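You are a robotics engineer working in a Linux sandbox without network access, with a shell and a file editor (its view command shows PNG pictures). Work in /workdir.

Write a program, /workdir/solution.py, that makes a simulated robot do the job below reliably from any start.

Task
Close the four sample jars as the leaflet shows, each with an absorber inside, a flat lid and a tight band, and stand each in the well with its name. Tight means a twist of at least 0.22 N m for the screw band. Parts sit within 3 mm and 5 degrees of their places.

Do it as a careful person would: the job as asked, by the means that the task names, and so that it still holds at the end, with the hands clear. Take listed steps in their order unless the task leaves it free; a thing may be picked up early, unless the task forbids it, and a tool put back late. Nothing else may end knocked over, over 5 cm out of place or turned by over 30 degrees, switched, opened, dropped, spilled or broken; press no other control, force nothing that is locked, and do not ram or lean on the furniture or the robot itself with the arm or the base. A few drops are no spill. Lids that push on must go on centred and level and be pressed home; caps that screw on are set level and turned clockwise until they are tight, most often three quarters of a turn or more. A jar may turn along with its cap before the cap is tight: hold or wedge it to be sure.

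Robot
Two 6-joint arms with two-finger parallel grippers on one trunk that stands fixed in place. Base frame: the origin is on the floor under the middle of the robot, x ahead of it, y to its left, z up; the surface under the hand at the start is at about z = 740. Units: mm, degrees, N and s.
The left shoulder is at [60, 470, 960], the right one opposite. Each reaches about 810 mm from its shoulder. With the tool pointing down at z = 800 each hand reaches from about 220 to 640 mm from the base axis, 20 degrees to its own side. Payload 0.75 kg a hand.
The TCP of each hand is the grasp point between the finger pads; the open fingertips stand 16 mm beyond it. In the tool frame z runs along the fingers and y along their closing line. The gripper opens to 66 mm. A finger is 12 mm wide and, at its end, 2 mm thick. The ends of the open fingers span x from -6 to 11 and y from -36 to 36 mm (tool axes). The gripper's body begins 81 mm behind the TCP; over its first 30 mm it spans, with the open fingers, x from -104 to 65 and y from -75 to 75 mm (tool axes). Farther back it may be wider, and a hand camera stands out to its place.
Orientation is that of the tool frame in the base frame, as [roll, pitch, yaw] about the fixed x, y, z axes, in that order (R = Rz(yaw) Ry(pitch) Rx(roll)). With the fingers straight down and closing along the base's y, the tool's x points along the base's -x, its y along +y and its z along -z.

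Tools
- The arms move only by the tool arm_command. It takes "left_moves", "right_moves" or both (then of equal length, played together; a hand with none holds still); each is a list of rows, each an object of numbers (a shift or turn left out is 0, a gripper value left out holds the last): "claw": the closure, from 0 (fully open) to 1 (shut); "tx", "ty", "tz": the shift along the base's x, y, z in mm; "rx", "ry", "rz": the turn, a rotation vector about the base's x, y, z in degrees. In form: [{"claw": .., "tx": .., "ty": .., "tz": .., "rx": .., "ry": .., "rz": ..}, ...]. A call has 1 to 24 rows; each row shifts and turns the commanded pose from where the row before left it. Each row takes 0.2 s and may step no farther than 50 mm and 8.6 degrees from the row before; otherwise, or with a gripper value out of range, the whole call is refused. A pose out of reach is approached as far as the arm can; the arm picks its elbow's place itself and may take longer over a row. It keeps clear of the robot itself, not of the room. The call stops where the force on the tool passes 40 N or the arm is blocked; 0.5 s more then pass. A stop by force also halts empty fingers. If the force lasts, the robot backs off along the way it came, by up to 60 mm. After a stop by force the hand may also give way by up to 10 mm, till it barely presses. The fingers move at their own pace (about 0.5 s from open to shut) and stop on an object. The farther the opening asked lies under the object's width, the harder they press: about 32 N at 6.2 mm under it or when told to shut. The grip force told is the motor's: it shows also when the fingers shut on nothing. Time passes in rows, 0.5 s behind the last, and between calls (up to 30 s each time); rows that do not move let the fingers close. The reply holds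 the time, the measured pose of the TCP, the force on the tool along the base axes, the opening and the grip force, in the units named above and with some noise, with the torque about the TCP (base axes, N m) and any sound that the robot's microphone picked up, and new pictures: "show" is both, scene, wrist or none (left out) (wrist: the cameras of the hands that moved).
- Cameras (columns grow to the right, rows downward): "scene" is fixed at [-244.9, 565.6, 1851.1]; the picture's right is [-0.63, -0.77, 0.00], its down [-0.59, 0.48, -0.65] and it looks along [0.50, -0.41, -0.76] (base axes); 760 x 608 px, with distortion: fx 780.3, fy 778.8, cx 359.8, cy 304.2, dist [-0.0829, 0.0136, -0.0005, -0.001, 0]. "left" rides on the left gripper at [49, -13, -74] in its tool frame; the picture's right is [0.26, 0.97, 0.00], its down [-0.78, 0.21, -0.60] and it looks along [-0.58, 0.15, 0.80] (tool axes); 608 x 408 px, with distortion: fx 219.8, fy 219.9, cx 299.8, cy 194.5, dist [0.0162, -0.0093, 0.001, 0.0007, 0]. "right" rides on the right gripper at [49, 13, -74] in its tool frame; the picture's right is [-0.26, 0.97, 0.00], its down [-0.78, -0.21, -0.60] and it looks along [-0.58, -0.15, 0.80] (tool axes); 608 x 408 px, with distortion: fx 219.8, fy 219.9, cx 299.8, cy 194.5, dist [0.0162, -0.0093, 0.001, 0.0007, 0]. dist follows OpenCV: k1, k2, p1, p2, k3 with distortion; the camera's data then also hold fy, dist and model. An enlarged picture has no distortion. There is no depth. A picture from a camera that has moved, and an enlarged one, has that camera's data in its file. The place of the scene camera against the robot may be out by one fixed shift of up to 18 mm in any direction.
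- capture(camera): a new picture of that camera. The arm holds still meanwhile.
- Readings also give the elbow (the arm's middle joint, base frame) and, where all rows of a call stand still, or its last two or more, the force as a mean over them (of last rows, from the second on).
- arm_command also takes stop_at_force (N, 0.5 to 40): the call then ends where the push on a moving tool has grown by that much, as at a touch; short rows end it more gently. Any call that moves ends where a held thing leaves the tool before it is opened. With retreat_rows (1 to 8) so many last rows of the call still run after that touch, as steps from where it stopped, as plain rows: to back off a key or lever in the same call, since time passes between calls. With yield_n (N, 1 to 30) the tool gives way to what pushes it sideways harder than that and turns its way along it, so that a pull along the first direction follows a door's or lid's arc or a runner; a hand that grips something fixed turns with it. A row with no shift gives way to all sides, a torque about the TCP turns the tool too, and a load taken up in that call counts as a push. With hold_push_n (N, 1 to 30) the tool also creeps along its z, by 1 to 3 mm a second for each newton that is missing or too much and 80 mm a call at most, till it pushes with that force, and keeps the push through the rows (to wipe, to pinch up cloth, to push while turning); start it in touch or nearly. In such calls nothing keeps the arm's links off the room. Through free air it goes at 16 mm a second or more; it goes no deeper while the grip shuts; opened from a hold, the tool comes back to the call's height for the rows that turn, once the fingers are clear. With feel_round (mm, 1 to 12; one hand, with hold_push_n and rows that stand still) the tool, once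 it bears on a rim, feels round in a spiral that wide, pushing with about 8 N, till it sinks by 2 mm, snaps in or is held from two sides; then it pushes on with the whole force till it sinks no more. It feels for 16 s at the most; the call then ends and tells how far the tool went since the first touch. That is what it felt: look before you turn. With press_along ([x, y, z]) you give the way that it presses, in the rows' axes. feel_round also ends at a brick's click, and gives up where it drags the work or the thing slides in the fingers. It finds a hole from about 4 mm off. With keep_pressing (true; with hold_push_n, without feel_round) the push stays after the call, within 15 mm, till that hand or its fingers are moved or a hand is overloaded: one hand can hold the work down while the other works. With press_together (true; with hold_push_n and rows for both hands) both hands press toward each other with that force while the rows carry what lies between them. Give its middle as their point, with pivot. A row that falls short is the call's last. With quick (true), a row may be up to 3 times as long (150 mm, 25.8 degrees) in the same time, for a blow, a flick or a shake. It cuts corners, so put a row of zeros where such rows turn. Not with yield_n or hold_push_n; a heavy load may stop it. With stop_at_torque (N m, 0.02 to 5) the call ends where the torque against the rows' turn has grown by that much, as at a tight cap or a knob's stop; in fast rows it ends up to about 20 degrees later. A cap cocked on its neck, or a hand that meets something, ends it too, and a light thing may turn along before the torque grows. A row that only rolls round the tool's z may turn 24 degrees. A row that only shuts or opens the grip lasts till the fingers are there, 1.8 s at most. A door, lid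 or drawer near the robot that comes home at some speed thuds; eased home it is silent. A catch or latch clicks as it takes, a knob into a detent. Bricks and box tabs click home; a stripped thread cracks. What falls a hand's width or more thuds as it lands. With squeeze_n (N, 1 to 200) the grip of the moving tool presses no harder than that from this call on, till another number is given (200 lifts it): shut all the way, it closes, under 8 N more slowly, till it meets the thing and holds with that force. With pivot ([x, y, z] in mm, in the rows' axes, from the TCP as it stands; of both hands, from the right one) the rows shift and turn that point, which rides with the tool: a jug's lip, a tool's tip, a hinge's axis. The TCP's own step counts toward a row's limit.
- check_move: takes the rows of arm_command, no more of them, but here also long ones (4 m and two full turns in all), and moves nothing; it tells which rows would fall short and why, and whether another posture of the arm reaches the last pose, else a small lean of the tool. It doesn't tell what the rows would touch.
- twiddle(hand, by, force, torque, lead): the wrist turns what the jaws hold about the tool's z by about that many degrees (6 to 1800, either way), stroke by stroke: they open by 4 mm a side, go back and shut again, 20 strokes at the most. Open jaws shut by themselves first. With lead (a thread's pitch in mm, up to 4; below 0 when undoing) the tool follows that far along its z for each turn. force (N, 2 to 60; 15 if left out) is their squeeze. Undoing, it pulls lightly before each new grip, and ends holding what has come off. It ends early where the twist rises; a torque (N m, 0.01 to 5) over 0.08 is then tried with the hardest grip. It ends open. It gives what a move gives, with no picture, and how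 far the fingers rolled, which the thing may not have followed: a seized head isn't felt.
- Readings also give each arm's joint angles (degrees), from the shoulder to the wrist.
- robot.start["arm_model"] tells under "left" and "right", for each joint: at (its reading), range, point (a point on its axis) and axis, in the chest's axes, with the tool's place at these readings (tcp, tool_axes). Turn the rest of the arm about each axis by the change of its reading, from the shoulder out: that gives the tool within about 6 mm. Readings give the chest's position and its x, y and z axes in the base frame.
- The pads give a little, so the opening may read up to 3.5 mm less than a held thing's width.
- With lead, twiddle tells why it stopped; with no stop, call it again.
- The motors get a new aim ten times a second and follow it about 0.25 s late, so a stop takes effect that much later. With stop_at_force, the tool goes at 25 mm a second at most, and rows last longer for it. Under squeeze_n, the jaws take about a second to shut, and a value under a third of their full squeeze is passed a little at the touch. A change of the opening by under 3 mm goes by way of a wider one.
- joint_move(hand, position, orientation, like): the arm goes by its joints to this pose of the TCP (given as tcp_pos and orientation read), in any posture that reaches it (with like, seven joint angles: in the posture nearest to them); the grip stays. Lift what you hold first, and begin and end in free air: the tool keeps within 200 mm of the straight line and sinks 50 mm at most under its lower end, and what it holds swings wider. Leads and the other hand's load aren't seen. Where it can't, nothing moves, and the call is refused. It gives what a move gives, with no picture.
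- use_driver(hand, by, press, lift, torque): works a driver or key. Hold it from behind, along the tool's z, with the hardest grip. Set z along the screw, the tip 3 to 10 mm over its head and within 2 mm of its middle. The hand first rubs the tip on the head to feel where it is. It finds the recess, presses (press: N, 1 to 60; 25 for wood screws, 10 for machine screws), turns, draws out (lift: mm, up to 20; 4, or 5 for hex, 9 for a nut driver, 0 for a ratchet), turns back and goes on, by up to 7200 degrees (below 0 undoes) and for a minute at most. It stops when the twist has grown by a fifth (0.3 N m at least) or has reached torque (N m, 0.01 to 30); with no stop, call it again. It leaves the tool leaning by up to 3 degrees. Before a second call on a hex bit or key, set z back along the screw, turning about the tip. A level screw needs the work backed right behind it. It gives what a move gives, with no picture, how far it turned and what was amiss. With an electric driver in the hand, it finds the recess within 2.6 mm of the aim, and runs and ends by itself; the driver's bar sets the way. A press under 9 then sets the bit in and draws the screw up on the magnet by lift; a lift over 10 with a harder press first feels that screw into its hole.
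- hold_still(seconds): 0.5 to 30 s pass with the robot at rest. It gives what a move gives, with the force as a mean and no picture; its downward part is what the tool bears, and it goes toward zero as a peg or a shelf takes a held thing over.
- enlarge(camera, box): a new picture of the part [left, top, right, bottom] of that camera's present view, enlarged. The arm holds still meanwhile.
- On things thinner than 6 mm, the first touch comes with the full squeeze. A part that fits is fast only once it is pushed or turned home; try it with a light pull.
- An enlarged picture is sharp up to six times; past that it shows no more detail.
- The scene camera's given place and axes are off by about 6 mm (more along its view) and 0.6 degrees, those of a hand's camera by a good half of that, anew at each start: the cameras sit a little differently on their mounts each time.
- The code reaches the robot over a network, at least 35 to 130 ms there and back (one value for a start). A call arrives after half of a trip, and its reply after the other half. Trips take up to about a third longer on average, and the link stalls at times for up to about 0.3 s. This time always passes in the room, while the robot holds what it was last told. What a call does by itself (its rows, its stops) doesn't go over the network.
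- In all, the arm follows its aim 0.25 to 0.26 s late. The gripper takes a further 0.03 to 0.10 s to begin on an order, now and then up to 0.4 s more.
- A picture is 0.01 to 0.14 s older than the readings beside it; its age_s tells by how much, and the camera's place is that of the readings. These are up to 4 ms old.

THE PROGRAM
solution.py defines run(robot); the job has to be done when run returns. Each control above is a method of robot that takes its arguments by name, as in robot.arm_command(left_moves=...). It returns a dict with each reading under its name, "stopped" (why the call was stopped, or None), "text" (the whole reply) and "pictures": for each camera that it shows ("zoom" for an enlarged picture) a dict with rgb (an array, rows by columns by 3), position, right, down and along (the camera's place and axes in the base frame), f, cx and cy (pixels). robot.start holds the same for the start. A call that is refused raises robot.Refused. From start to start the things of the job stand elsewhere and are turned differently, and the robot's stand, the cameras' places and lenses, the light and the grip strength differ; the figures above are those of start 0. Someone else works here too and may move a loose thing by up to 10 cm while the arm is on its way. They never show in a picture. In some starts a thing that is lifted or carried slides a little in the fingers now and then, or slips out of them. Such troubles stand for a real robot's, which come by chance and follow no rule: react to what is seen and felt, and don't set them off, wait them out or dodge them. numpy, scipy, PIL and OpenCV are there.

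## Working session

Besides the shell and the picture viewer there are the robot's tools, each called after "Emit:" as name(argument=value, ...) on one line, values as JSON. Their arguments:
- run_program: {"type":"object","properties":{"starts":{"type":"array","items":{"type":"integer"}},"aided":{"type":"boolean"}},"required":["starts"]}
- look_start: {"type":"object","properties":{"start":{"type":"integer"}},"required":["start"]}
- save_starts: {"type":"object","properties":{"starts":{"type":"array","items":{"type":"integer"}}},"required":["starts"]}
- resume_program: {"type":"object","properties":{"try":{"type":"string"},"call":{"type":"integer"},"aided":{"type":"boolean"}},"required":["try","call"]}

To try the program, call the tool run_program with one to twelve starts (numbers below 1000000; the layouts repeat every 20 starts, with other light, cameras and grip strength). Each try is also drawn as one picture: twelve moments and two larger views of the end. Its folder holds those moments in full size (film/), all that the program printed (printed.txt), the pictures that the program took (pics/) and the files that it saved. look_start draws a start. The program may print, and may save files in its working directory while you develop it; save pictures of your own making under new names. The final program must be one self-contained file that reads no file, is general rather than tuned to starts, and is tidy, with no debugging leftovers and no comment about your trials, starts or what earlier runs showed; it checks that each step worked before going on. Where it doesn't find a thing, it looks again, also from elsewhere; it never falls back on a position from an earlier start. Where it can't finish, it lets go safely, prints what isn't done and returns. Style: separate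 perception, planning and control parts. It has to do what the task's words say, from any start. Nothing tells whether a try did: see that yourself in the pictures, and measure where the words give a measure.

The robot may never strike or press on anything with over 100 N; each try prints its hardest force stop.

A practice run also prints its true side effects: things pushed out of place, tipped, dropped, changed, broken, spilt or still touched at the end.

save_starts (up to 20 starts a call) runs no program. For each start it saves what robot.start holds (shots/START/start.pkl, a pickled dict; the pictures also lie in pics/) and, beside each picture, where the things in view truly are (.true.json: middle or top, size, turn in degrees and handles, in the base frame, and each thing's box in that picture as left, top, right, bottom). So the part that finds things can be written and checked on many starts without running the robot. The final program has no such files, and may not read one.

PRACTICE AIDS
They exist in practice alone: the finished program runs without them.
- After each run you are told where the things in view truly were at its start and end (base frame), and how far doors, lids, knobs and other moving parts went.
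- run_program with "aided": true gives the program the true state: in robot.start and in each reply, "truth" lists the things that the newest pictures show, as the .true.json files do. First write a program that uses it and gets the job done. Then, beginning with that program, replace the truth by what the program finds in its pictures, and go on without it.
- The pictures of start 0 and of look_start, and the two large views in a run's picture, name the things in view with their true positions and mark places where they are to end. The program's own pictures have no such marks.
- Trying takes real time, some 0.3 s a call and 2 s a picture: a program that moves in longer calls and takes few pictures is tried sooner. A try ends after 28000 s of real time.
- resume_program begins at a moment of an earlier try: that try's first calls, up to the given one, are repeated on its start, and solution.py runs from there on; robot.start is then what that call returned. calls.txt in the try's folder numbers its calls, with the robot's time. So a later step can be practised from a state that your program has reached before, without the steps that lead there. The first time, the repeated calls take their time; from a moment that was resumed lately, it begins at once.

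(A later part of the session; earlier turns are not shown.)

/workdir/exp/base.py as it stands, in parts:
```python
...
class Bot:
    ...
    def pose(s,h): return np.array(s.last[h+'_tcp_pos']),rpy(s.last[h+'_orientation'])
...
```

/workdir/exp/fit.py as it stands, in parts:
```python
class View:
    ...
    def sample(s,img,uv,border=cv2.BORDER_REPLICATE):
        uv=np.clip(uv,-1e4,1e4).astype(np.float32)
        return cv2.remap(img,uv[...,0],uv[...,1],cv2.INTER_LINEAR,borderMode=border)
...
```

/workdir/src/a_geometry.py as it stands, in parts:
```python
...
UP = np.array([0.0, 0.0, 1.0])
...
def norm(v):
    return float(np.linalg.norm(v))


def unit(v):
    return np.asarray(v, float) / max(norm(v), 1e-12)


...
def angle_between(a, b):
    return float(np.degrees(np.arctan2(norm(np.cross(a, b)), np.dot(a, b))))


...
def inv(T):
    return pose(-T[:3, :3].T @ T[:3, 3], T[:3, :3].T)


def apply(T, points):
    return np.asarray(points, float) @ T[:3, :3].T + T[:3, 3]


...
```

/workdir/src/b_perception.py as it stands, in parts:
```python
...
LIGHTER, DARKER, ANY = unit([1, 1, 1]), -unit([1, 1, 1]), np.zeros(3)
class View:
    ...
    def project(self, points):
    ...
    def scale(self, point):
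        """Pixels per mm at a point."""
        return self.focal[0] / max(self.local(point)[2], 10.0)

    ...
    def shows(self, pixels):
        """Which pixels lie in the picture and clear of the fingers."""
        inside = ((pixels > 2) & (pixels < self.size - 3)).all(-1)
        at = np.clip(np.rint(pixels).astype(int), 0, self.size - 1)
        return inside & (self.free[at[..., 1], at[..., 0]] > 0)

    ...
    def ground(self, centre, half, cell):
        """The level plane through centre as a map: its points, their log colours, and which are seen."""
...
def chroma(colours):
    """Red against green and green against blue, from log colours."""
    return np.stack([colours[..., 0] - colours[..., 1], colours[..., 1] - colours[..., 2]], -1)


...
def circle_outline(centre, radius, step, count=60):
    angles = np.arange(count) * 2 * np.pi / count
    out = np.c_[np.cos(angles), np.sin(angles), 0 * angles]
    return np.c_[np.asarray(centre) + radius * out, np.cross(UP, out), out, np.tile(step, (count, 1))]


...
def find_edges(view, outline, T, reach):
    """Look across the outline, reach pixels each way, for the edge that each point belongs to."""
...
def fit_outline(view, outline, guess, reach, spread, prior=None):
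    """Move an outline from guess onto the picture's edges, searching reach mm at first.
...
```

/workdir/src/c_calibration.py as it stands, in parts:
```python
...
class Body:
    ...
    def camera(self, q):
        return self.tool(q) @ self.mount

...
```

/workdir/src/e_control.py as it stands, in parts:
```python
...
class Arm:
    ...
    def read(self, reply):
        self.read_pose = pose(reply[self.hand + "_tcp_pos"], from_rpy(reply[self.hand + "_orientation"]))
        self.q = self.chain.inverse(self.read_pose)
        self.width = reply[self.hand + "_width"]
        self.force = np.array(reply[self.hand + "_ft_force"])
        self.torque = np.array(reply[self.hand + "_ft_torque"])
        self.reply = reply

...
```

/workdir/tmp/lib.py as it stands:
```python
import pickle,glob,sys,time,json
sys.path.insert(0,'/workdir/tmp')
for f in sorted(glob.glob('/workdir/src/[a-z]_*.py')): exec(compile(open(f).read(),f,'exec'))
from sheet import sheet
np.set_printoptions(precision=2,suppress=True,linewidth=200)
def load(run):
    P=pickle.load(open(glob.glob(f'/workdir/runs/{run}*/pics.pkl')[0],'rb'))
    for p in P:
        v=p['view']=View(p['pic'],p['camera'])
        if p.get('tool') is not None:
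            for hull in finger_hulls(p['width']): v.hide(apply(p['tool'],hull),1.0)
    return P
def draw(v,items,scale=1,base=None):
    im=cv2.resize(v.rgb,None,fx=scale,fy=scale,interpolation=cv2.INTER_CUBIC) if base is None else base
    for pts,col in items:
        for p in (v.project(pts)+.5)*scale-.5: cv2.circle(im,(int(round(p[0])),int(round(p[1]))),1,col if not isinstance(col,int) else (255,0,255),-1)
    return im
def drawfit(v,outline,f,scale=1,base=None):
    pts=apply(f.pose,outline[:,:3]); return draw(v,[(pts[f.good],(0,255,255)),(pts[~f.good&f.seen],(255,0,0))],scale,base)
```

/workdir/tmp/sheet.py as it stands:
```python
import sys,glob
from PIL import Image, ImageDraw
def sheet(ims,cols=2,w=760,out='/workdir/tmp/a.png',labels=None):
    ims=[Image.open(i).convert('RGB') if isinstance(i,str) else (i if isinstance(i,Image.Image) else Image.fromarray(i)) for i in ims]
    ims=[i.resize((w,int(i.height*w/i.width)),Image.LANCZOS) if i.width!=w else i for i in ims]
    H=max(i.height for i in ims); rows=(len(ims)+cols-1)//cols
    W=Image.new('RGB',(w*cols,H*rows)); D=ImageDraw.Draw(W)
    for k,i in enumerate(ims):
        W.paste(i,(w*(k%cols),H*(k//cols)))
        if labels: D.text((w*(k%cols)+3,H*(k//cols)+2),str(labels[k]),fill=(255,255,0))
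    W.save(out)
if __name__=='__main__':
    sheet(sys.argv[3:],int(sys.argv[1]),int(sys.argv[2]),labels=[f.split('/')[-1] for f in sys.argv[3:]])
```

View /workdir/tmp/a.png

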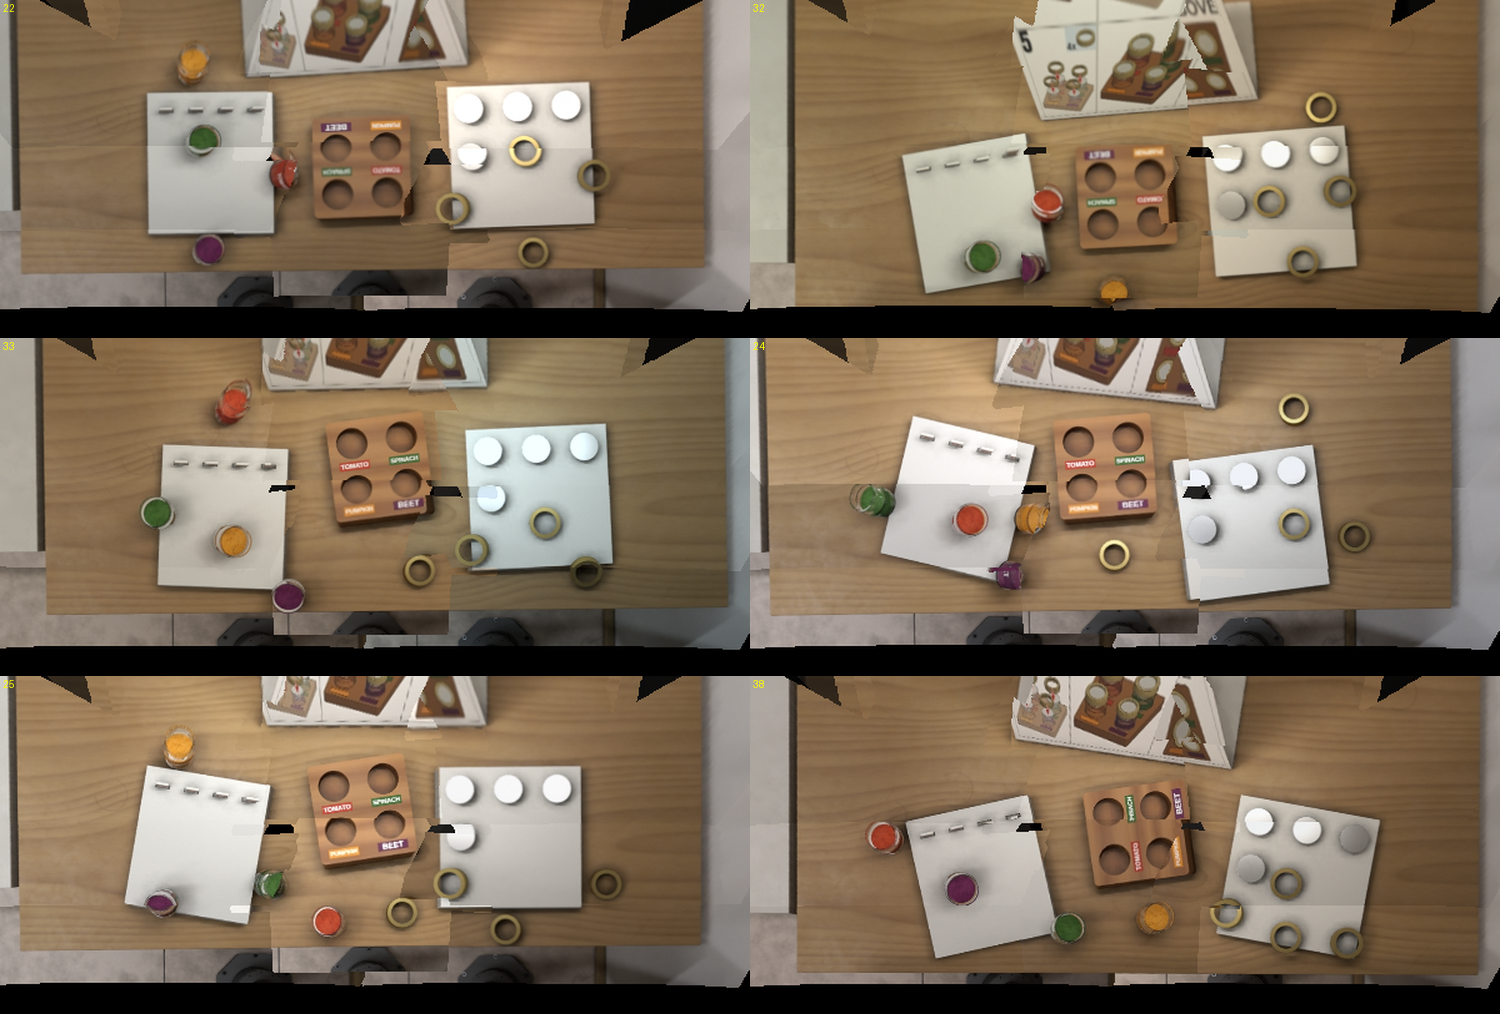

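```bash
cd /workdir/tmp; cat > dat.py <<'E'
from lib import *
def things(p):
    t=p['truth']; return t if isinstance(t,list) else t['things']
RUNS=[f'026_start{s}' for s in (22,32,33,24,25,38)]
def target(p):
    v=p['view']; n=p['tag'][6:]; c=[k for k in things(p) if k['name']==n]
    return min(c,key=lambda k:norm(v.project(np.array(k['centre']))-v.size/2)) if c else None
E
python - <<'E'
from dat import *
ims={'jar':[],'band':[],'sachet':[],'lid':[]}; lab={k:[] for k in ims}
for r in RUNS:
    for p in load(r):
        if p['tag'].startswith('close'):
            k=[n for n in ims if n in p['tag']][0]; t=target(p); im=p['view'].rgb; h,w=im.shape[:2]; ims[k].append(im[:,(w-h)//2:(w+h)//2]); lab[k].append(f"{r[-2:]} {t and t['tilt']} {t and t['centre'][2]}")
print({k:len(v) for k,v in ims.items()},im.shape)
sheet(ims['jar']+ims['band'],8,190,labels=lab['jar']+lab['band']); sheet(ims['sachet']+ims['lid'],8,190,out='b.png')
E
```

```text
{'jar': 24, 'band': 18, 'sachet': 12, 'lid': 12} (410, 608, 3)
```

View /workdir/tmp/a.png

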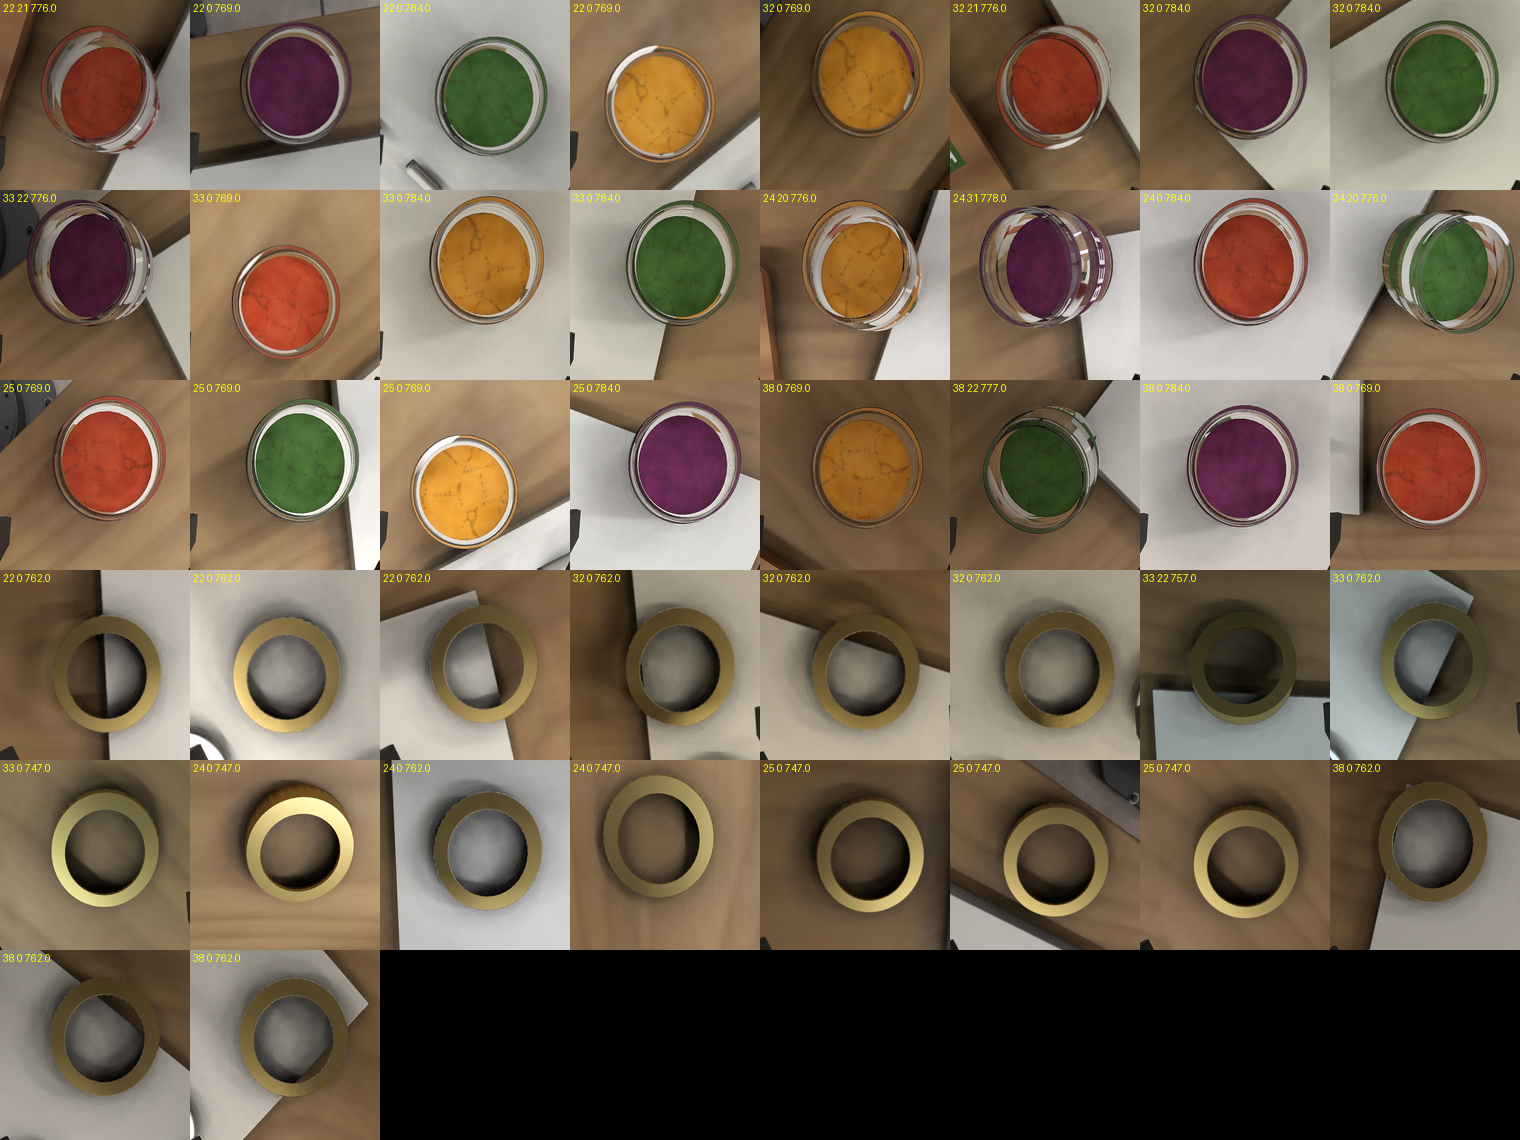

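View /workdir/tmp/b.png

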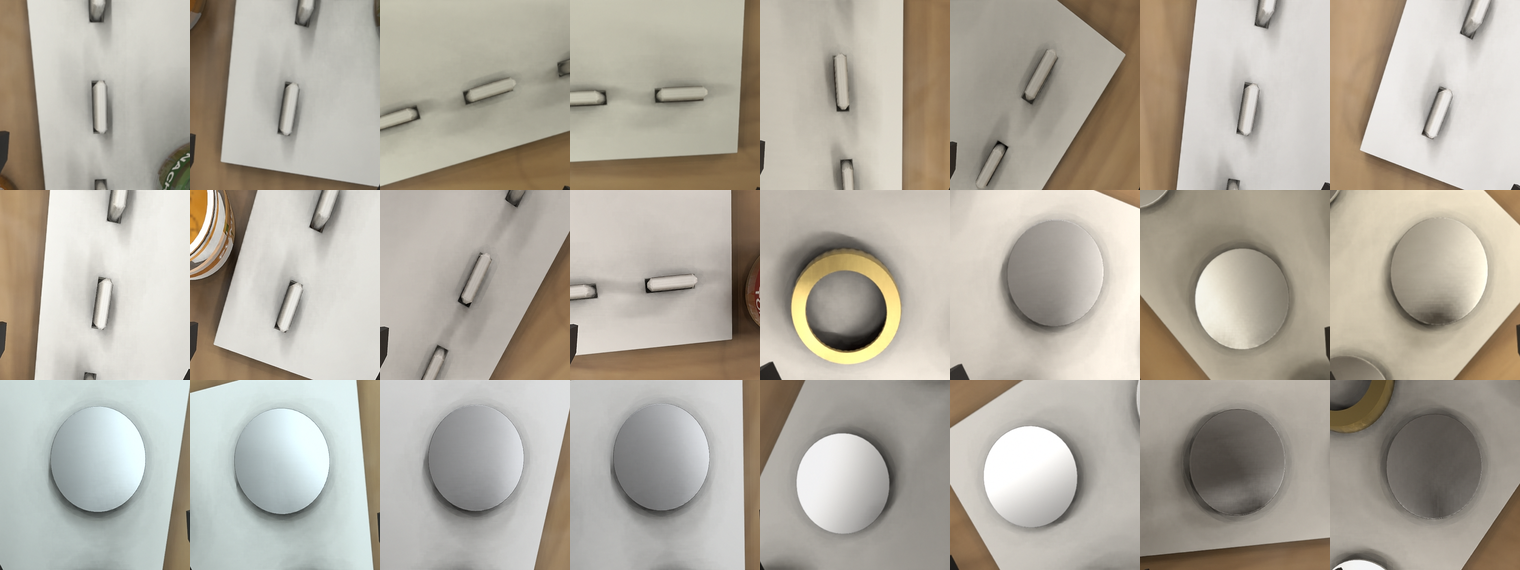

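```bash
cd /workdir/tmp; cat > cols.py <<'E'
from dat import *
rows={}
for r in RUNS:
    P=load(r); (el,er),H=pickle.load(open(f'/workdir/runs/{r}/cal.pkl','rb'))
    Ht=[k for p in P for k in things(p) if 'holder' in k['name']][0]; off=H[:3,3]-np.r_[Ht['centre'][:2],766]
    S=[p for p in P if p['tag']=='survey']
    for p in S:
        v=p['view']; pts,col,seen=v.ground(np.r_[v.camera[:2,3],750],330,4); seen&=pts[...,0]>290
        ch=chroma(col[seen]); warm=ch.sum(1); wood=np.median(col[seen][warm>np.percentile(warm,60)],0); 
        wh=col[seen][(warm<chroma(wood).sum()-.35)&(col[seen].mean(1)>wood.mean())]; white=np.median(wh,0)
        rows.setdefault('wood',[]).append(np.r_[chroma(wood),wood.mean()]); rows.setdefault('white',[]).append(np.r_[chroma(white),white.mean()]); rows.setdefault('white-wood',[]).append(np.r_[chroma(white-wood),(white-wood).mean()])
        for k in things(p):
            c=np.array(k['centre'])+off
            if angle_between(v.camera[:3,3]-c,UP)>35 or 'holder' in k['name'] or 'board' in k['name'] or 'sachet' in k['name']: continue
            rad,dz=(25,6.5) if 'band' in k['name'] else (10,3)
            q=circle_outline(c+[0,0,dz],rad,ANY,24)[:,:3]; px=v.project(q)
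            if not v.shows(px).all(): continue
            m=np.median(v.sample(v.log,px[None])[0],0); rows.setdefault(k['name']+'-white',[]).append(np.r_[chroma(m-white),(m-white).mean()]);  rows.setdefault(k['name'],[]).append(np.r_[chroma(m),(m).mean()])
for k in sorted(rows):
    a=np.array(rows[k]); print(f'{k:22}',len(a),'mean',a.mean(0),'min',a.min(0),'max',a.max(0))
E
python cols.py
```

```text
beet jar               9 mean [ 0.7  -0.44  4.26] min [ 0.39 -0.51  4.13] max [ 0.76 -0.13  4.37]
beet jar-white         9 mean [ 0.68 -0.49 -1.02] min [ 0.36 -0.54 -1.15] max [ 0.73 -0.2  -0.88]
flat lid               30 mean [-0.    0.01  5.47] min [-0.08 -0.02  4.89] max [0.05 0.1  5.58]
flat lid-white         30 mean [-0.02 -0.03  0.19] min [-0.06 -0.11 -0.24] max [ 0.02 -0.01  0.39]
pumpkin jar            6 mean [0.36 0.88 4.78] min [0.32 0.69 4.65] max [0.39 0.95 4.99]
pumpkin jar-white      6 mean [ 0.34  0.84 -0.51] min [ 0.31  0.67 -0.55] max [ 0.35  0.9  -0.45]
screw band             19 mean [0.12 0.38 4.76] min [0.01 0.23 4.06] max [0.17 0.46 5.45]
screw band-white       19 mean [ 0.1   0.33 -0.51] min [-0.01  0.21 -1.12] max [0.15 0.39 0.11]
spinach jar            8 mean [-0.34  0.63  4.36] min [-0.37  0.57  4.15] max [-0.32  0.7   4.58]
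spinach jar-white      8 mean [-0.35  0.59 -0.96] min [-0.37  0.55 -1.06] max [-0.33  0.62 -0.86]
tomato jar             7 mean [0.81 0.33 4.54] min [0.67 0.21 4.43] max [0.87 0.43 4.63]
tomato jar-white       7 mean [ 0.79  0.29 -0.79] min [ 0.66  0.17 -0.93] max [ 0.86  0.33 -0.67]
white                  48 mean [0.02 0.05 5.29] min [-0.06  0.01  5.13] max [0.07 0.12 5.53]
white-wood             48 mean [-0.21 -0.29  0.59] min [-0.27 -0.31  0.46] max [-0.18 -0.25  0.76]
wood                   48 mean [0.22 0.34 4.7 ] min [0.14 0.28 4.43] max [0.3  0.42 4.95]
```

```bash
cd /workdir/tmp; python - <<'E'
from dat import *
P=load('025'); p=P[2]; v=p['view']
T=p['tool']@pose([2.2,-0.3,13],np.diag([1.,-1,-1]))   # filling centre
out=circle_outline((0,0,0),24.8,ANY,120); cam=apply(inv(T),v.camera[:3,3]); pts=out[:,:3]; hit=pts+(cam-pts)*26/cam[2]; out=out[np.hypot(hit[:,0],hit[:,1])<21]
f=fit_outline(v,out,T,3,[3,3,.5,.1,.1,.1]); print((inv(p['tool'])@f.pose)[:3,3],f.support)
T=f.pose
it=[(apply(T,circle_outline((0,0,z-32),r,ANY,70)[:,:3]),c) for r,z,c in[(24.8,32,(0,255,255)),(25.2,58,(255,255,0)),(28,1,(0,255,0)),(28,44,(255,0,0))]]
a=draw(v,it,2.4); sheet([a],1,a.shape[1])
E
```

```text
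[-0.02  0.93 12.86] 0.62
```

View /workdir/tmp/a.png

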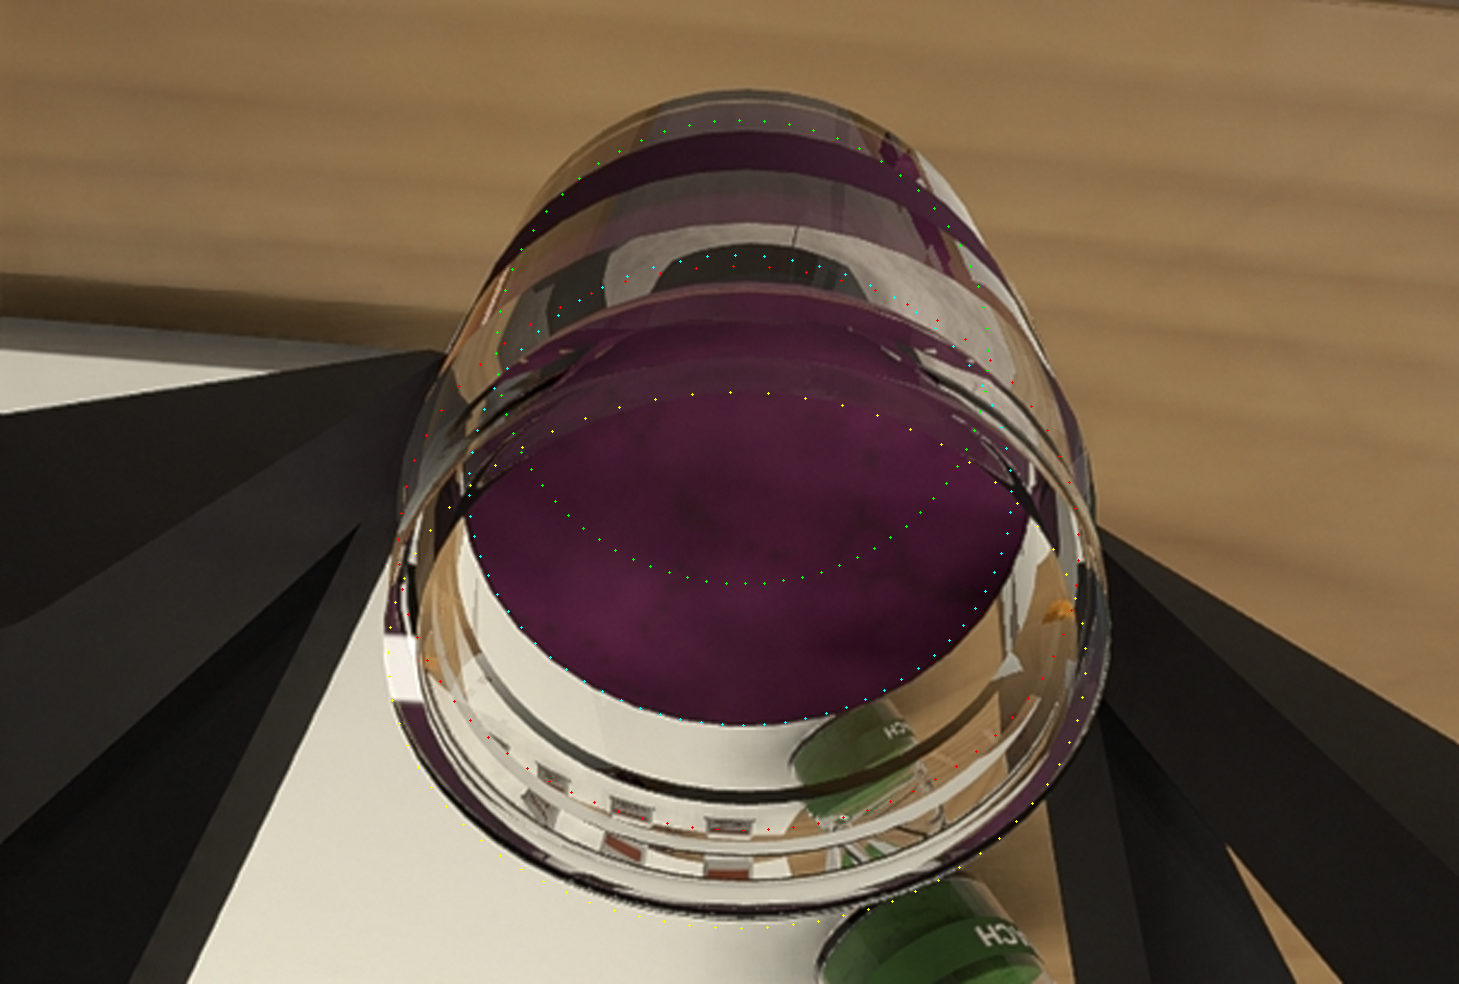

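```bash
cd /workdir/tmp; cat > jarfit.py <<'E'
from dat import *
TINT={'tomato':(.82,.35),'spinach':(-.34,.63),'pumpkin':(.36,.9),'beet':(.72,-.46)}
def step(n):
    a,b=TINT[n]; c=np.array([a,0,-b])-np.array([.12,0,-.2]); c-=c.mean(); return -unit(c)
D=[]
for r in RUNS:
    P=load(r); (el,er),H=pickle.load(open(f'/workdir/runs/{r}/cal.pkl','rb'))
    for p in P:
        if p['tag'].startswith('close') and 'jar' in p['tag']:
            t=target(p)
            if t['tilt']: continue
            v=p['view']; c=np.array(t['centre'])+[0,0,3]; n=t['name'].split()[0]
            o=circle_outline((0,0,0),25,step(n),90); f=fit_outline(v,o,pose(c),12,[9,9,9,.1,.1,.1]); f=fit_outline(v,o,f.pose,2,[9,9,9,.1,.1,.1])
            o2=circle_outline((0,0,0),25.2,ANY,90); g=fit_outline(v,o2,pose(f.position+[0,0,26]),1.2,[9,9,9,.1,.1,.1])
            print(r[-2:],n,f.position-c,round(f.support,2),'| rim',g.position-c-[0,0,26],round(g.support,2),round(norm(v.camera[:3,3]-c)))
P=load('025'); p=P[2]; v=p['view']
def sil(T,r,z,keep):
    o=circle_outline((0,0,z),r,ANY,120); cam=apply(inv(T),v.camera[:3,3]); c=o[:,6:8]@unit(cam[:2]); return o[keep(c)]
T=p['tool']@pose([2.8,0,45],np.diag([1.,-1,-1]))
for rn in(25,25.2,25.5,26):
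  for zf in (0.5,2):
    o=np.vstack([sil(T,rn,58,lambda c:c<0),sil(T,28,zf,lambda c:c>.6)]); f=fit_outline(v,o,T,1.5,[3,3,3,.1,.1,.1]); print(rn,zf,(inv(p['tool'])@f.pose)[:3,3],f.support)
for r,h in[(25,32),(25.5,30),(26,27),(25.5,32),(26,32)]:
    o=sil(T,r,h,lambda c:c<.1); o[:,9:]=step('beet'); f=fit_outline(v,o,T,3,[5,5,5,.1,.1,.1]); print('disc',r,h,(inv(p['tool'])@f.pose)[:3,3],f.support)
E
python jarfit.py
```

```text
22 beet [ 0.98  2.03 -5.01] 0.83 | rim [ 1.04  2.31 -5.29] 0.78 170
22 spinach [-1.    3.83 -4.18] 0.74 | rim [-1.18  4.15 -4.76] 0.71 172
22 pumpkin [-0.77  3.23  0.69] 0.97 | rim [-0.39  3.26  0.62] 0.69 170
32 pumpkin [ 3.03  7.01 -3.66] 0.62 | rim [ 3.2   7.55 -5.79] 0.74 171
32 beet [ 1.59  7.57 -5.62] 0.79 | rim [ 1.53  7.88 -6.34] 0.74 170
32 spinach [ 1.04  6.91 -5.13] 0.77 | rim [ 0.84  7.18 -6.7 ] 0.66 169
33 tomato [-3.95  5.1  -1.69] 1.0 | rim [-4.02  5.03 -3.67] 0.77 170
33 pumpkin [-5.72  3.66 -5.34] 0.74 | rim [-5.68  3.81 -5.84] 0.73 169
33 spinach [-7.43  3.81 -5.93] 0.67 | rim [-7.24  3.83 -5.58] 0.74 172
24 tomato [-4.64  5.49 -2.98] 0.73 | rim [-4.91  6.03 -5.37] 0.66 170
25 tomato [ 3.56  5.58 -4.02] 0.8 | rim [ 3.4   6.21 -6.31] 0.76 170
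25 spinach [ 1.83  6.72 -5.53] 0.71 | rim [ 1.83  6.75 -5.89] 0.74 170
25 pumpkin [-1.43  7.06 -1.56] 1.0 | rim [-1.52  7.16 -1.63] 0.61 170
25 beet [-2.27  5.96 -5.35] 0.78 | rim [-2.28  6.05 -6.03] 0.69 170
38 pumpkin [-1.66 -0.47 -3.28] 0.8 | rim [-2.27 -0.35 -6.26] 0.72 172
38 beet [ 0.4   0.78 -3.67] 0.89 | rim [ 0.52  0.5  -2.93] 0.7 170
38 tomato [ 0.93 -0.93 -2.48] 0.98 | rim [ 0.97 -1.12 -2.42] 0.79 168
25 0.5 [ 2.14 -0.03 45.12] 0.8117647058823529
25 2 [ 2.4  -0.11 44.92] 0.7647058823529411
25.2 0.5 [ 2.68  0.42 44.66] 0.7619047619047619
25.2 2 [ 3.09  0.54 44.26] 0.8571428571428571
25.5 0.5 [ 2.74  0.61 44.79] 0.7857142857142857
25.5 2 [ 3.05  0.56 44.56] 0.8571428571428571
26 0.5 [ 2.67  0.46 44.81] 0.7619047619047619
26 2 [ 2.97  0.62 45.06] 0.8313253012048193
disc 25 32 [ 2.63  0.79 42.45] 0.9622641509433962
disc 25.5 30 [ 1.65  1.04 42.14] 0.9622641509433962
disc 26 27 [ 0.66  1.29 40.84] 0.9622641509433962
disc 25.5 32 [ 1.7   1.03 44.09] 0.9622641509433962
disc 26 32 [ 0.76  1.28 45.73] 0.9622641509433962
```

```bash
cd /workdir/tmp; cat > j2.py <<'E'
exec(open('jarfit.py').read().split('D=[]')[0])
ims=[]
for r in RUNS[:1]+RUNS[2:3]:
    for p in load(r):
        if p['tag'].startswith('close') and 'jar' in p['tag']:
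            t=target(p)
            if t['tilt']: continue
            v=p['view']; c=np.array(t['centre'])+[0,0,3]; n=t['name'].split()[0]
            o=circle_outline((0,0,0),25,step(n),90); f=fit_outline(v,o,pose(c),12,[9,9,9,.1,.1,.1]); f=fit_outline(v,o,f.pose,2,[9,9,9,.1,.1,.1])
            print(n,angle_between(v.camera[:3,3]-f.position,UP),v.focal,v.centre,v.size,p['pic'].get('age_s'))
            c=v.project(f.position).astype(int); ims.append(drawfit(v,o,f,1.7)[max(0,int(c[1]*1.7)-250):int(c[1]*1.7)+250,int(c[0]*1.7)-250:int(c[0]*1.7)+250])
sheet(ims,3,500)
E
python j2.py
```

```text
beet 6.443475937028373 [612. 612.] [307.7 468.2] [608 410] 0.024
spinach 6.954143462462737 [620.6 620.6] [298.1 474.8] [608 410] 0.031
pumpkin 3.0075711741515208 [615. 615.] [306.3 466.7] [608 410] 0.049
tomato 4.653713543559448 [615. 615.] [301.  472.3] [608 410] 0.11
pumpkin 7.665703619223272 [612.2 612.2] [305.  471.1] [608 410] 0.102
spinach 8.005931809536165 [615. 615.] [309.3 475.1] [608 410] 0.128
```

View /workdir/tmp/a.png

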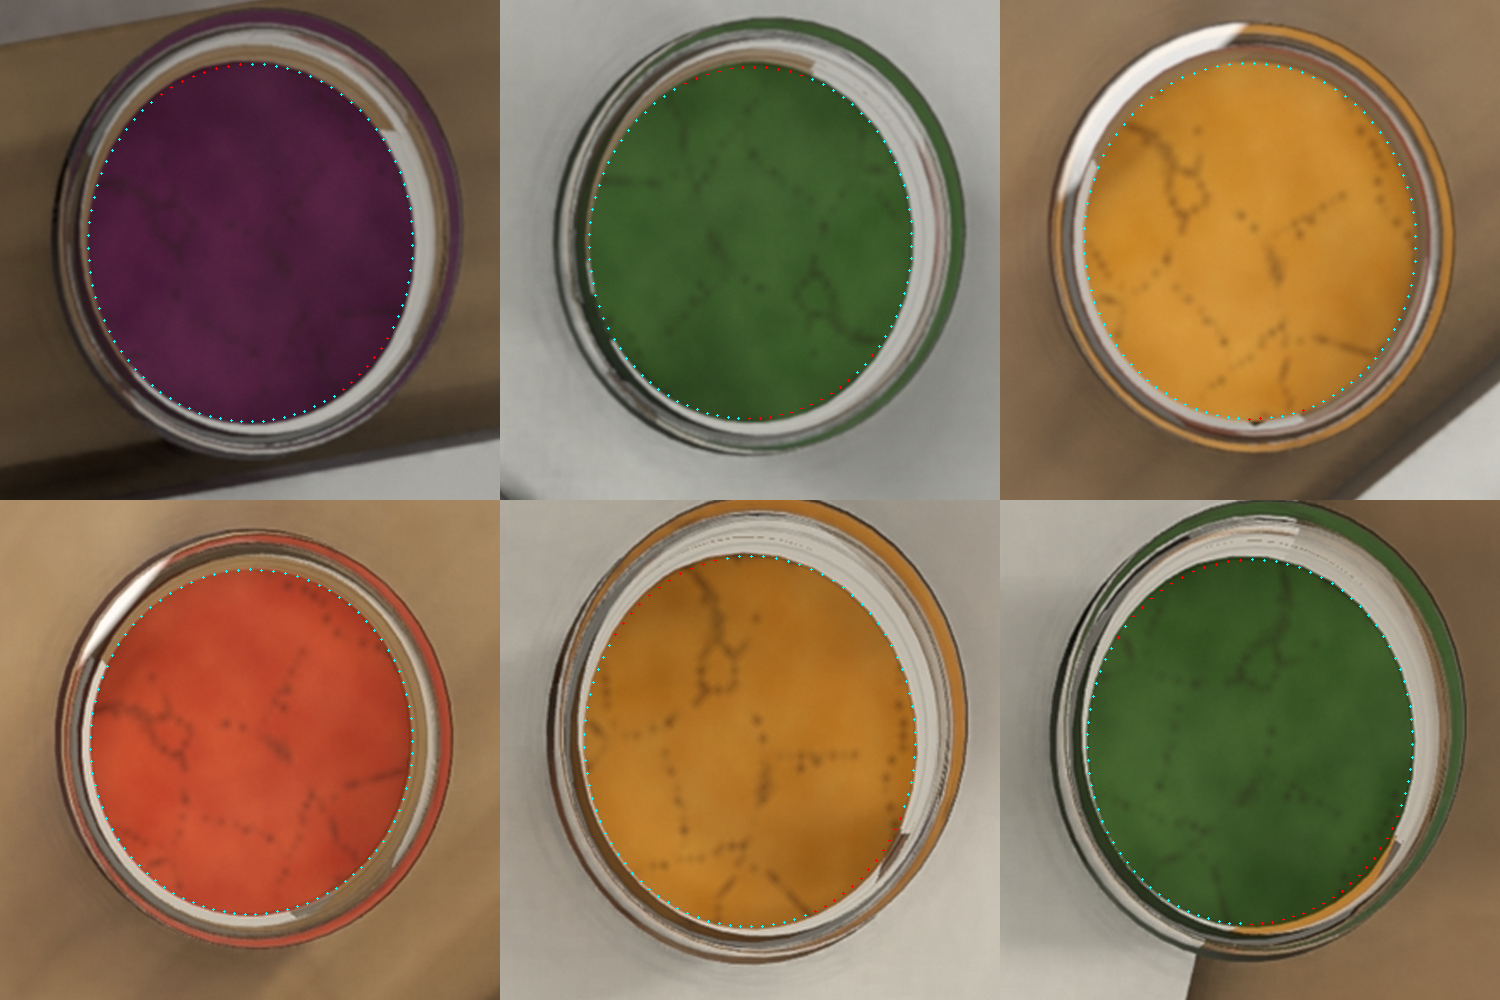

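```bash
cd /workdir/tmp; cat > j3.py <<'E'
exec(open('jarfit.py').read().split('D=[]')[0])
def ray_radius(outline,eye,z):
    p=outline[:,:3]; return np.linalg.norm((p+(eye-p)*(z-p[:,2:])/(eye[2]-p[:,2:]))[:,:2],axis=1)
def jar_outline(eye,n,q):
    prof=[(q['rn'],26),(28,q['zs']-32),(28,-2),(28,-16),(28,q['zf']-32)]
    parts=[]
    for k in (0,1,4):
        r,z=prof[k]; o=circle_outline((0,0,z),r,ANY,90); keep=np.ones(90,bool)
        for j,(r2,z2) in enumerate(prof):
            if j!=k: keep&=ray_radius(o,eye,z2)>r2+.15
        parts.append(o[keep])
    o=circle_outline((0,0,q['hd']-32),q['rd'],step(n),120); parts.append(o[(ray_radius(o,eye,26)<q['ra'])&(ray_radius(o,eye,15)<q['ra']+.5)])
    return np.vstack(parts),[len(p) for p in parts]
D=[]
for r in RUNS:
    for p in load(r):
        if p['tag'].startswith('close') and 'jar' in p['tag']:
            t=target(p)
            if t['tilt']: continue
            v=p['view']; c=np.array(t['centre'])+[0,0,3]; n=t['name'].split()[0]
            f=fit_outline(v,circle_outline((0,0,0),25,step(n),90),pose(c),12,[9,9,9,.1,.1,.1]); D.append((v,n,f.pose,c[2]))
P=load('025')
for i in(2,4,6):
    p=P[i]; D.append((p['view'],'beet',pose(apply(p['tool'],[2.7,0.3,13])),None))
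def ev(q,show=False):
    out=[]
    for v,n,T,z in D:
        for it in range(2):
            o,cnt=jar_outline(apply(inv(T),v.camera[:3,3]),n,q); f=fit_outline(v,o,T,1.0,[9,9,9,.3,.3,.1]); T=f.pose
        hits,ac,st,seen=find_edges(v,o,T,3); e=((hits-v.project(apply(T,o[:,:3])))*ac).sum(1)/v.scale(T[:3,3]); sp=np.split(np.where(st>.3,e,np.nan),np.cumsum(cnt)[:-1])
        m=[np.nanmedian(s) if np.isfinite(s).sum()>4 else np.nan for s in sp]; out.append([f.support,np.nan if z is None else T[2,3]-z,*m])
        if show: print(n,cnt,np.array(out[-1]))
    return np.array(out)
import warnings; warnings.simplefilter('ignore')
q=dict(rn=25.3,zs=44,zf=1.5,rd=25.0,hd=32,ra=22)
ev(q,True)
for k,vals in dict(rn=(25,25.6),zs=(40,42,46),rd=(24.7,25.3),hd=(30,31,33),zf=(.5,3)).items():
    for x in vals:
        o=ev({**q,k:x}); print(k,x,np.nanmean(o[:-3],0),'held',np.nanmean(o[-3:],0))
E
python j3.py
```

```text
beet [40, 48, 0, 51] [ 0.94 -2.39  0.01 -0.03   nan  0.01]
spinach [40, 48, 0, 51] [ 0.94 -1.14 -0.   -0.03   nan  0.03]
pumpkin [31, 47, 0, 44] [ 0.95  0.58 -0.05 -0.03   nan  0.04]
pumpkin [40, 48, 0, 52] [ 0.84 -1.72 -0.04 -0.18   nan  0.08]
beet [40, 48, 0, 52] [ 0.93 -1.84  0.   -0.02   nan  0.02]
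spinach [40, 47, 0, 52] [ 0.94 -2.78 -0.01 -0.02   nan  0.07]
tomato [36, 48, 0, 49] [ 0.97 -1.73 -0.12  0.01   nan  0.09]
pumpkin [40, 48, 0, 52] [ 0.69 -6.19  0.15  0.     nan  0.15]
spinach [40, 49, 0, 51] [ 0.74 -6.49  0.1   0.     nan  0.1 ]
tomato [41, 47, 0, 53] [ 0.86 -1.13 -0.01 -0.04   nan  0.06]
tomato [40, 47, 0, 52] [ 0.86 -2.38 -0.   -0.05   nan  0.06]
spinach [40, 48, 0, 52] [ 0.76 -5.91  0.01 -0.03   nan  0.15]
pumpkin [21, 50, 0, 34] [ 0.88 -1.81 -0.16 -0.01   nan -0.  ]
beet [39, 49, 0, 52] [ 0.74 -6.33  0.15 -0.     nan  0.14]
pumpkin [39, 49, 0, 51] [ 0.88 -3.02 -0.04 -0.     nan  0.13]
beet [37, 47, 0, 50] [ 0.97 -2.78 -0.02 -0.02   nan  0.04]
tomato [37, 47, 0, 49] [ 0.98 -2.13 -0.02  0.01   nan  0.03]
beet [57, 18, 30, 56] [ 0.58   nan -0.01  0.01 -0.02  0.64]
beet [58, 17, 30, 57] [ 0.58   nan -0.01 -0.13  0.03  1.13]
beet [58, 16, 30, 56] [ 0.6    nan -0.03  0.02 -0.01  1.45]
rn 25 [ 0.87 -2.52  0.05 -0.01   nan  0.02] held [ 0.6    nan -0.01 -0.04 -0.01  1.09]
rn 25.6 [ 0.8  -3.4  -0.14 -0.01   nan  0.12] held [ 0.56   nan  0.   -0.    0.01  1.28]
zs 40 [ 0.84 -3.07 -0.    0.03   nan  0.08] held [ 0.54   nan  0.02 -0.    0.01  1.15]
zs 42 [ 0.86 -3.07 -0.   -0.01   nan  0.08] held [ 0.54   nan  0.01 -0.11  0.01  1.12]
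zs 46 [ 0.84 -3.51 -0.02 -0.01   nan  0.09] held [ 0.57   nan  0.   -0.02 -0.01  1.15]
rd 24.7 [ 0.69 -2.64 -0.25  0.     nan  0.17] held [ 0.56   nan -0.01 -0.03  0.01  1.24]
rd 25.3 [ 0.9  -3.31  0.05 -0.02   nan -0.01] held [ 0.61   nan  0.01 -0.06 -0.    1.05]
hd 30 [ 0.64 -2.25 -0.49  0.01   nan  0.13] held [0.53  nan 0.   0.01 0.01 1.37]
hd 31 [ 0.77 -2.75 -0.17  0.     nan  0.13] held [ 0.55   nan  0.04 -0.11  0.01  1.28]
hd 33 [ 0.88 -3.2   0.04 -0.02   nan  0.01] held [ 0.67   nan -0.03 -0.07  0.    0.67]
zf 0.5 [ 0.87 -2.89 -0.   -0.03   nan  0.07] held [ 0.56   nan -0.    0.1   0.01  1.07]
zf 3 [ 0.87 -2.89 -0.   -0.03   nan  0.07] held [ 0.57   nan  0.   -0.19 -0.    1.16]
```

```bash
cd /workdir/tmp; cat > j4.py <<'E'
s=open('j3.py').read().split('ev(q,True)')[0].replace("D.append((v,n,f.pose,c[2]))","e=v.camera[:3,3]; D.append((v,n,pose(e+(f.position-e)*(c[2]-1-e[2])/(f.position[2]-e[2])),c[2]))")
exec(s)
for hd,rd,rn,zs in[(34,24.8,25.2,44),(34,25,25.2,44),(35,24.6,25.2,44),(35,24.8,25.2,44),(36,24.6,25.2,44),(35,24.8,25,44),(35,24.8,25.2,42),(35,24.8,25.2,46),(35,25,25.2,45),(35,24.6,25,42)]:
    o=ev({**q,'hd':hd,'rd':rd,'rn':rn,'zs':zs,'zf':1}); print(hd,rd,rn,zs,np.nanmean(o[:-3],0),np.nanstd(o[:-3,1]).round(2),'held',np.nanmean(o[-3:],0))
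E
python j4.py
```

```text
34 24.8 25.2 44 [ 0.91 -2.02  0.02 -0.05   nan -0.02] 0.88 held [ 0.94   nan  0.12 -0.12 -0.01 -0.06]
34 25 25.2 44 [ 0.83 -2.39  0.08 -0.03   nan -0.18] 0.76 held [ 0.91   nan  0.04 -0.03  0.   -0.05]
35 24.6 25.2 44 [ 0.9  -2.05  0.03 -0.05   nan -0.04] 0.89 held [ 0.91   nan -0.01  0.02  0.01  0.  ]
35 24.8 25.2 44 [ 0.78 -2.3   0.05 -0.02   nan -0.29] 0.74 held [ 0.87   nan  0.1   0.1  -0.   -0.02]
36 24.6 25.2 44 [ 0.73 -2.22  0.04 -0.02   nan -0.39] 0.7 held [ 0.73   nan  0.38 -0.2   0.02 -0.19]
35 24.8 25 44 [ 0.71 -1.72  0.05 -0.01   nan -0.52] 0.78 held [ 0.86   nan  0.12  0.01 -0.02 -0.04]
35 24.8 25.2 42 [ 0.79 -2.02  0.07 -0.02   nan -0.29] 0.61 held [ 0.88   nan  0.1   0.02 -0.01 -0.02]
35 24.8 25.2 46 [ 0.79 -2.74  0.06 -0.02   nan -0.27] 0.83 held [ 0.87   nan  0.1  -0.04 -0.   -0.02]
35 25 25.2 45 [ 0.71 -2.42  0.05 -0.02   nan -0.63] 0.89 held [ 0.87   nan  0.2  -0.04 -0.01 -0.04]
35 24.6 25 42 [ 0.82 -1.57  0.07 -0.03   nan -0.19] 0.53 held [ 0.9    nan  0.07  0.01 -0.   -0.01]
```

```bash
cd /workdir/tmp; python - <<'E'
from dat import *
ims=[];lab=[]
for r in RUNS[:4]:
    for p in load(r):
        if p['tag']=='survey' and p['hand']=='left':
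            S=[k for k in things(p) if 'sachet' in k['name']]
            if len(S)<3: continue
            v=p['view']; c=np.mean([k['centre'] for k in S],0); px=v.project(c).astype(int)
            if px[1]<25: continue
            ims.append(v.rgb[max(0,px[1]-25):px[1]+25,max(0,px[0]-85):px[0]+85]); lab.append(f'{r[-2:]} {angle_between(v.camera[:3,3]-c,UP):.0f}')
sheet(ims,3,500,labels=lab)
ims=[]
for r in('009','010','011'):
    try: P=load(r)
    except Exception as e: print(r,e); continue
    print(r,[(i,p['tag']) for i,p in enumerate(P) if p['tag'] not in('cal','tips')])
    ims+=[p['view'].rgb for p in P if 'sach' in p['tag']]
if ims: sheet(ims[:9],3,500,out='b.png')
E
```

```text
009 [(14, 'jar'), (15, 'jar'), (16, 'sachet'), (17, 'lid'), (18, 'band'), (19, 'band')]
010 [(14, 'jar held'), (15, 'jar lifted'), (16, 'over well'), (17, 'jar in'), (18, 'sachet held'), (19, 'sachet over'), (20, 'sachet in'), (21, 'lid held'), (22, 'lid lifted'), (23, 'lid over'), (24, 'lid on'), (25, 'band held'), (26, 'band lifted'), (27, 'band over'), (28, 'band on'), (29, 'before twist'), (30, 'twisted')]
011 [(14, 'loc spinach'), (15, 'loc spinach'), (16, 'approach'), (17, 'approach'), (18, 'approach'), (19, 'jar held'), (20, 'jar lifted'), (21, 'over well'), (22, 'jar in'), (23, 'sachet held'), (24, 'sachet over'), (25, 'sachet in'), (26, 'loc lid'), (27, 'lid held'), (28, 'lid lifted'), (29, 'lid over'), (30, 'lid down'), (31, 'lid on'), (32, 'loc band'), (33, 'band held'), (34, 'band lifted'), (35, 'band over'), (36, 'band down'), (37, 'band on'), (38, 'before twist'), (39, 'twisted'), (40, 'twisted'), (41, 'twisted'), (42, 'twisted')]
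```

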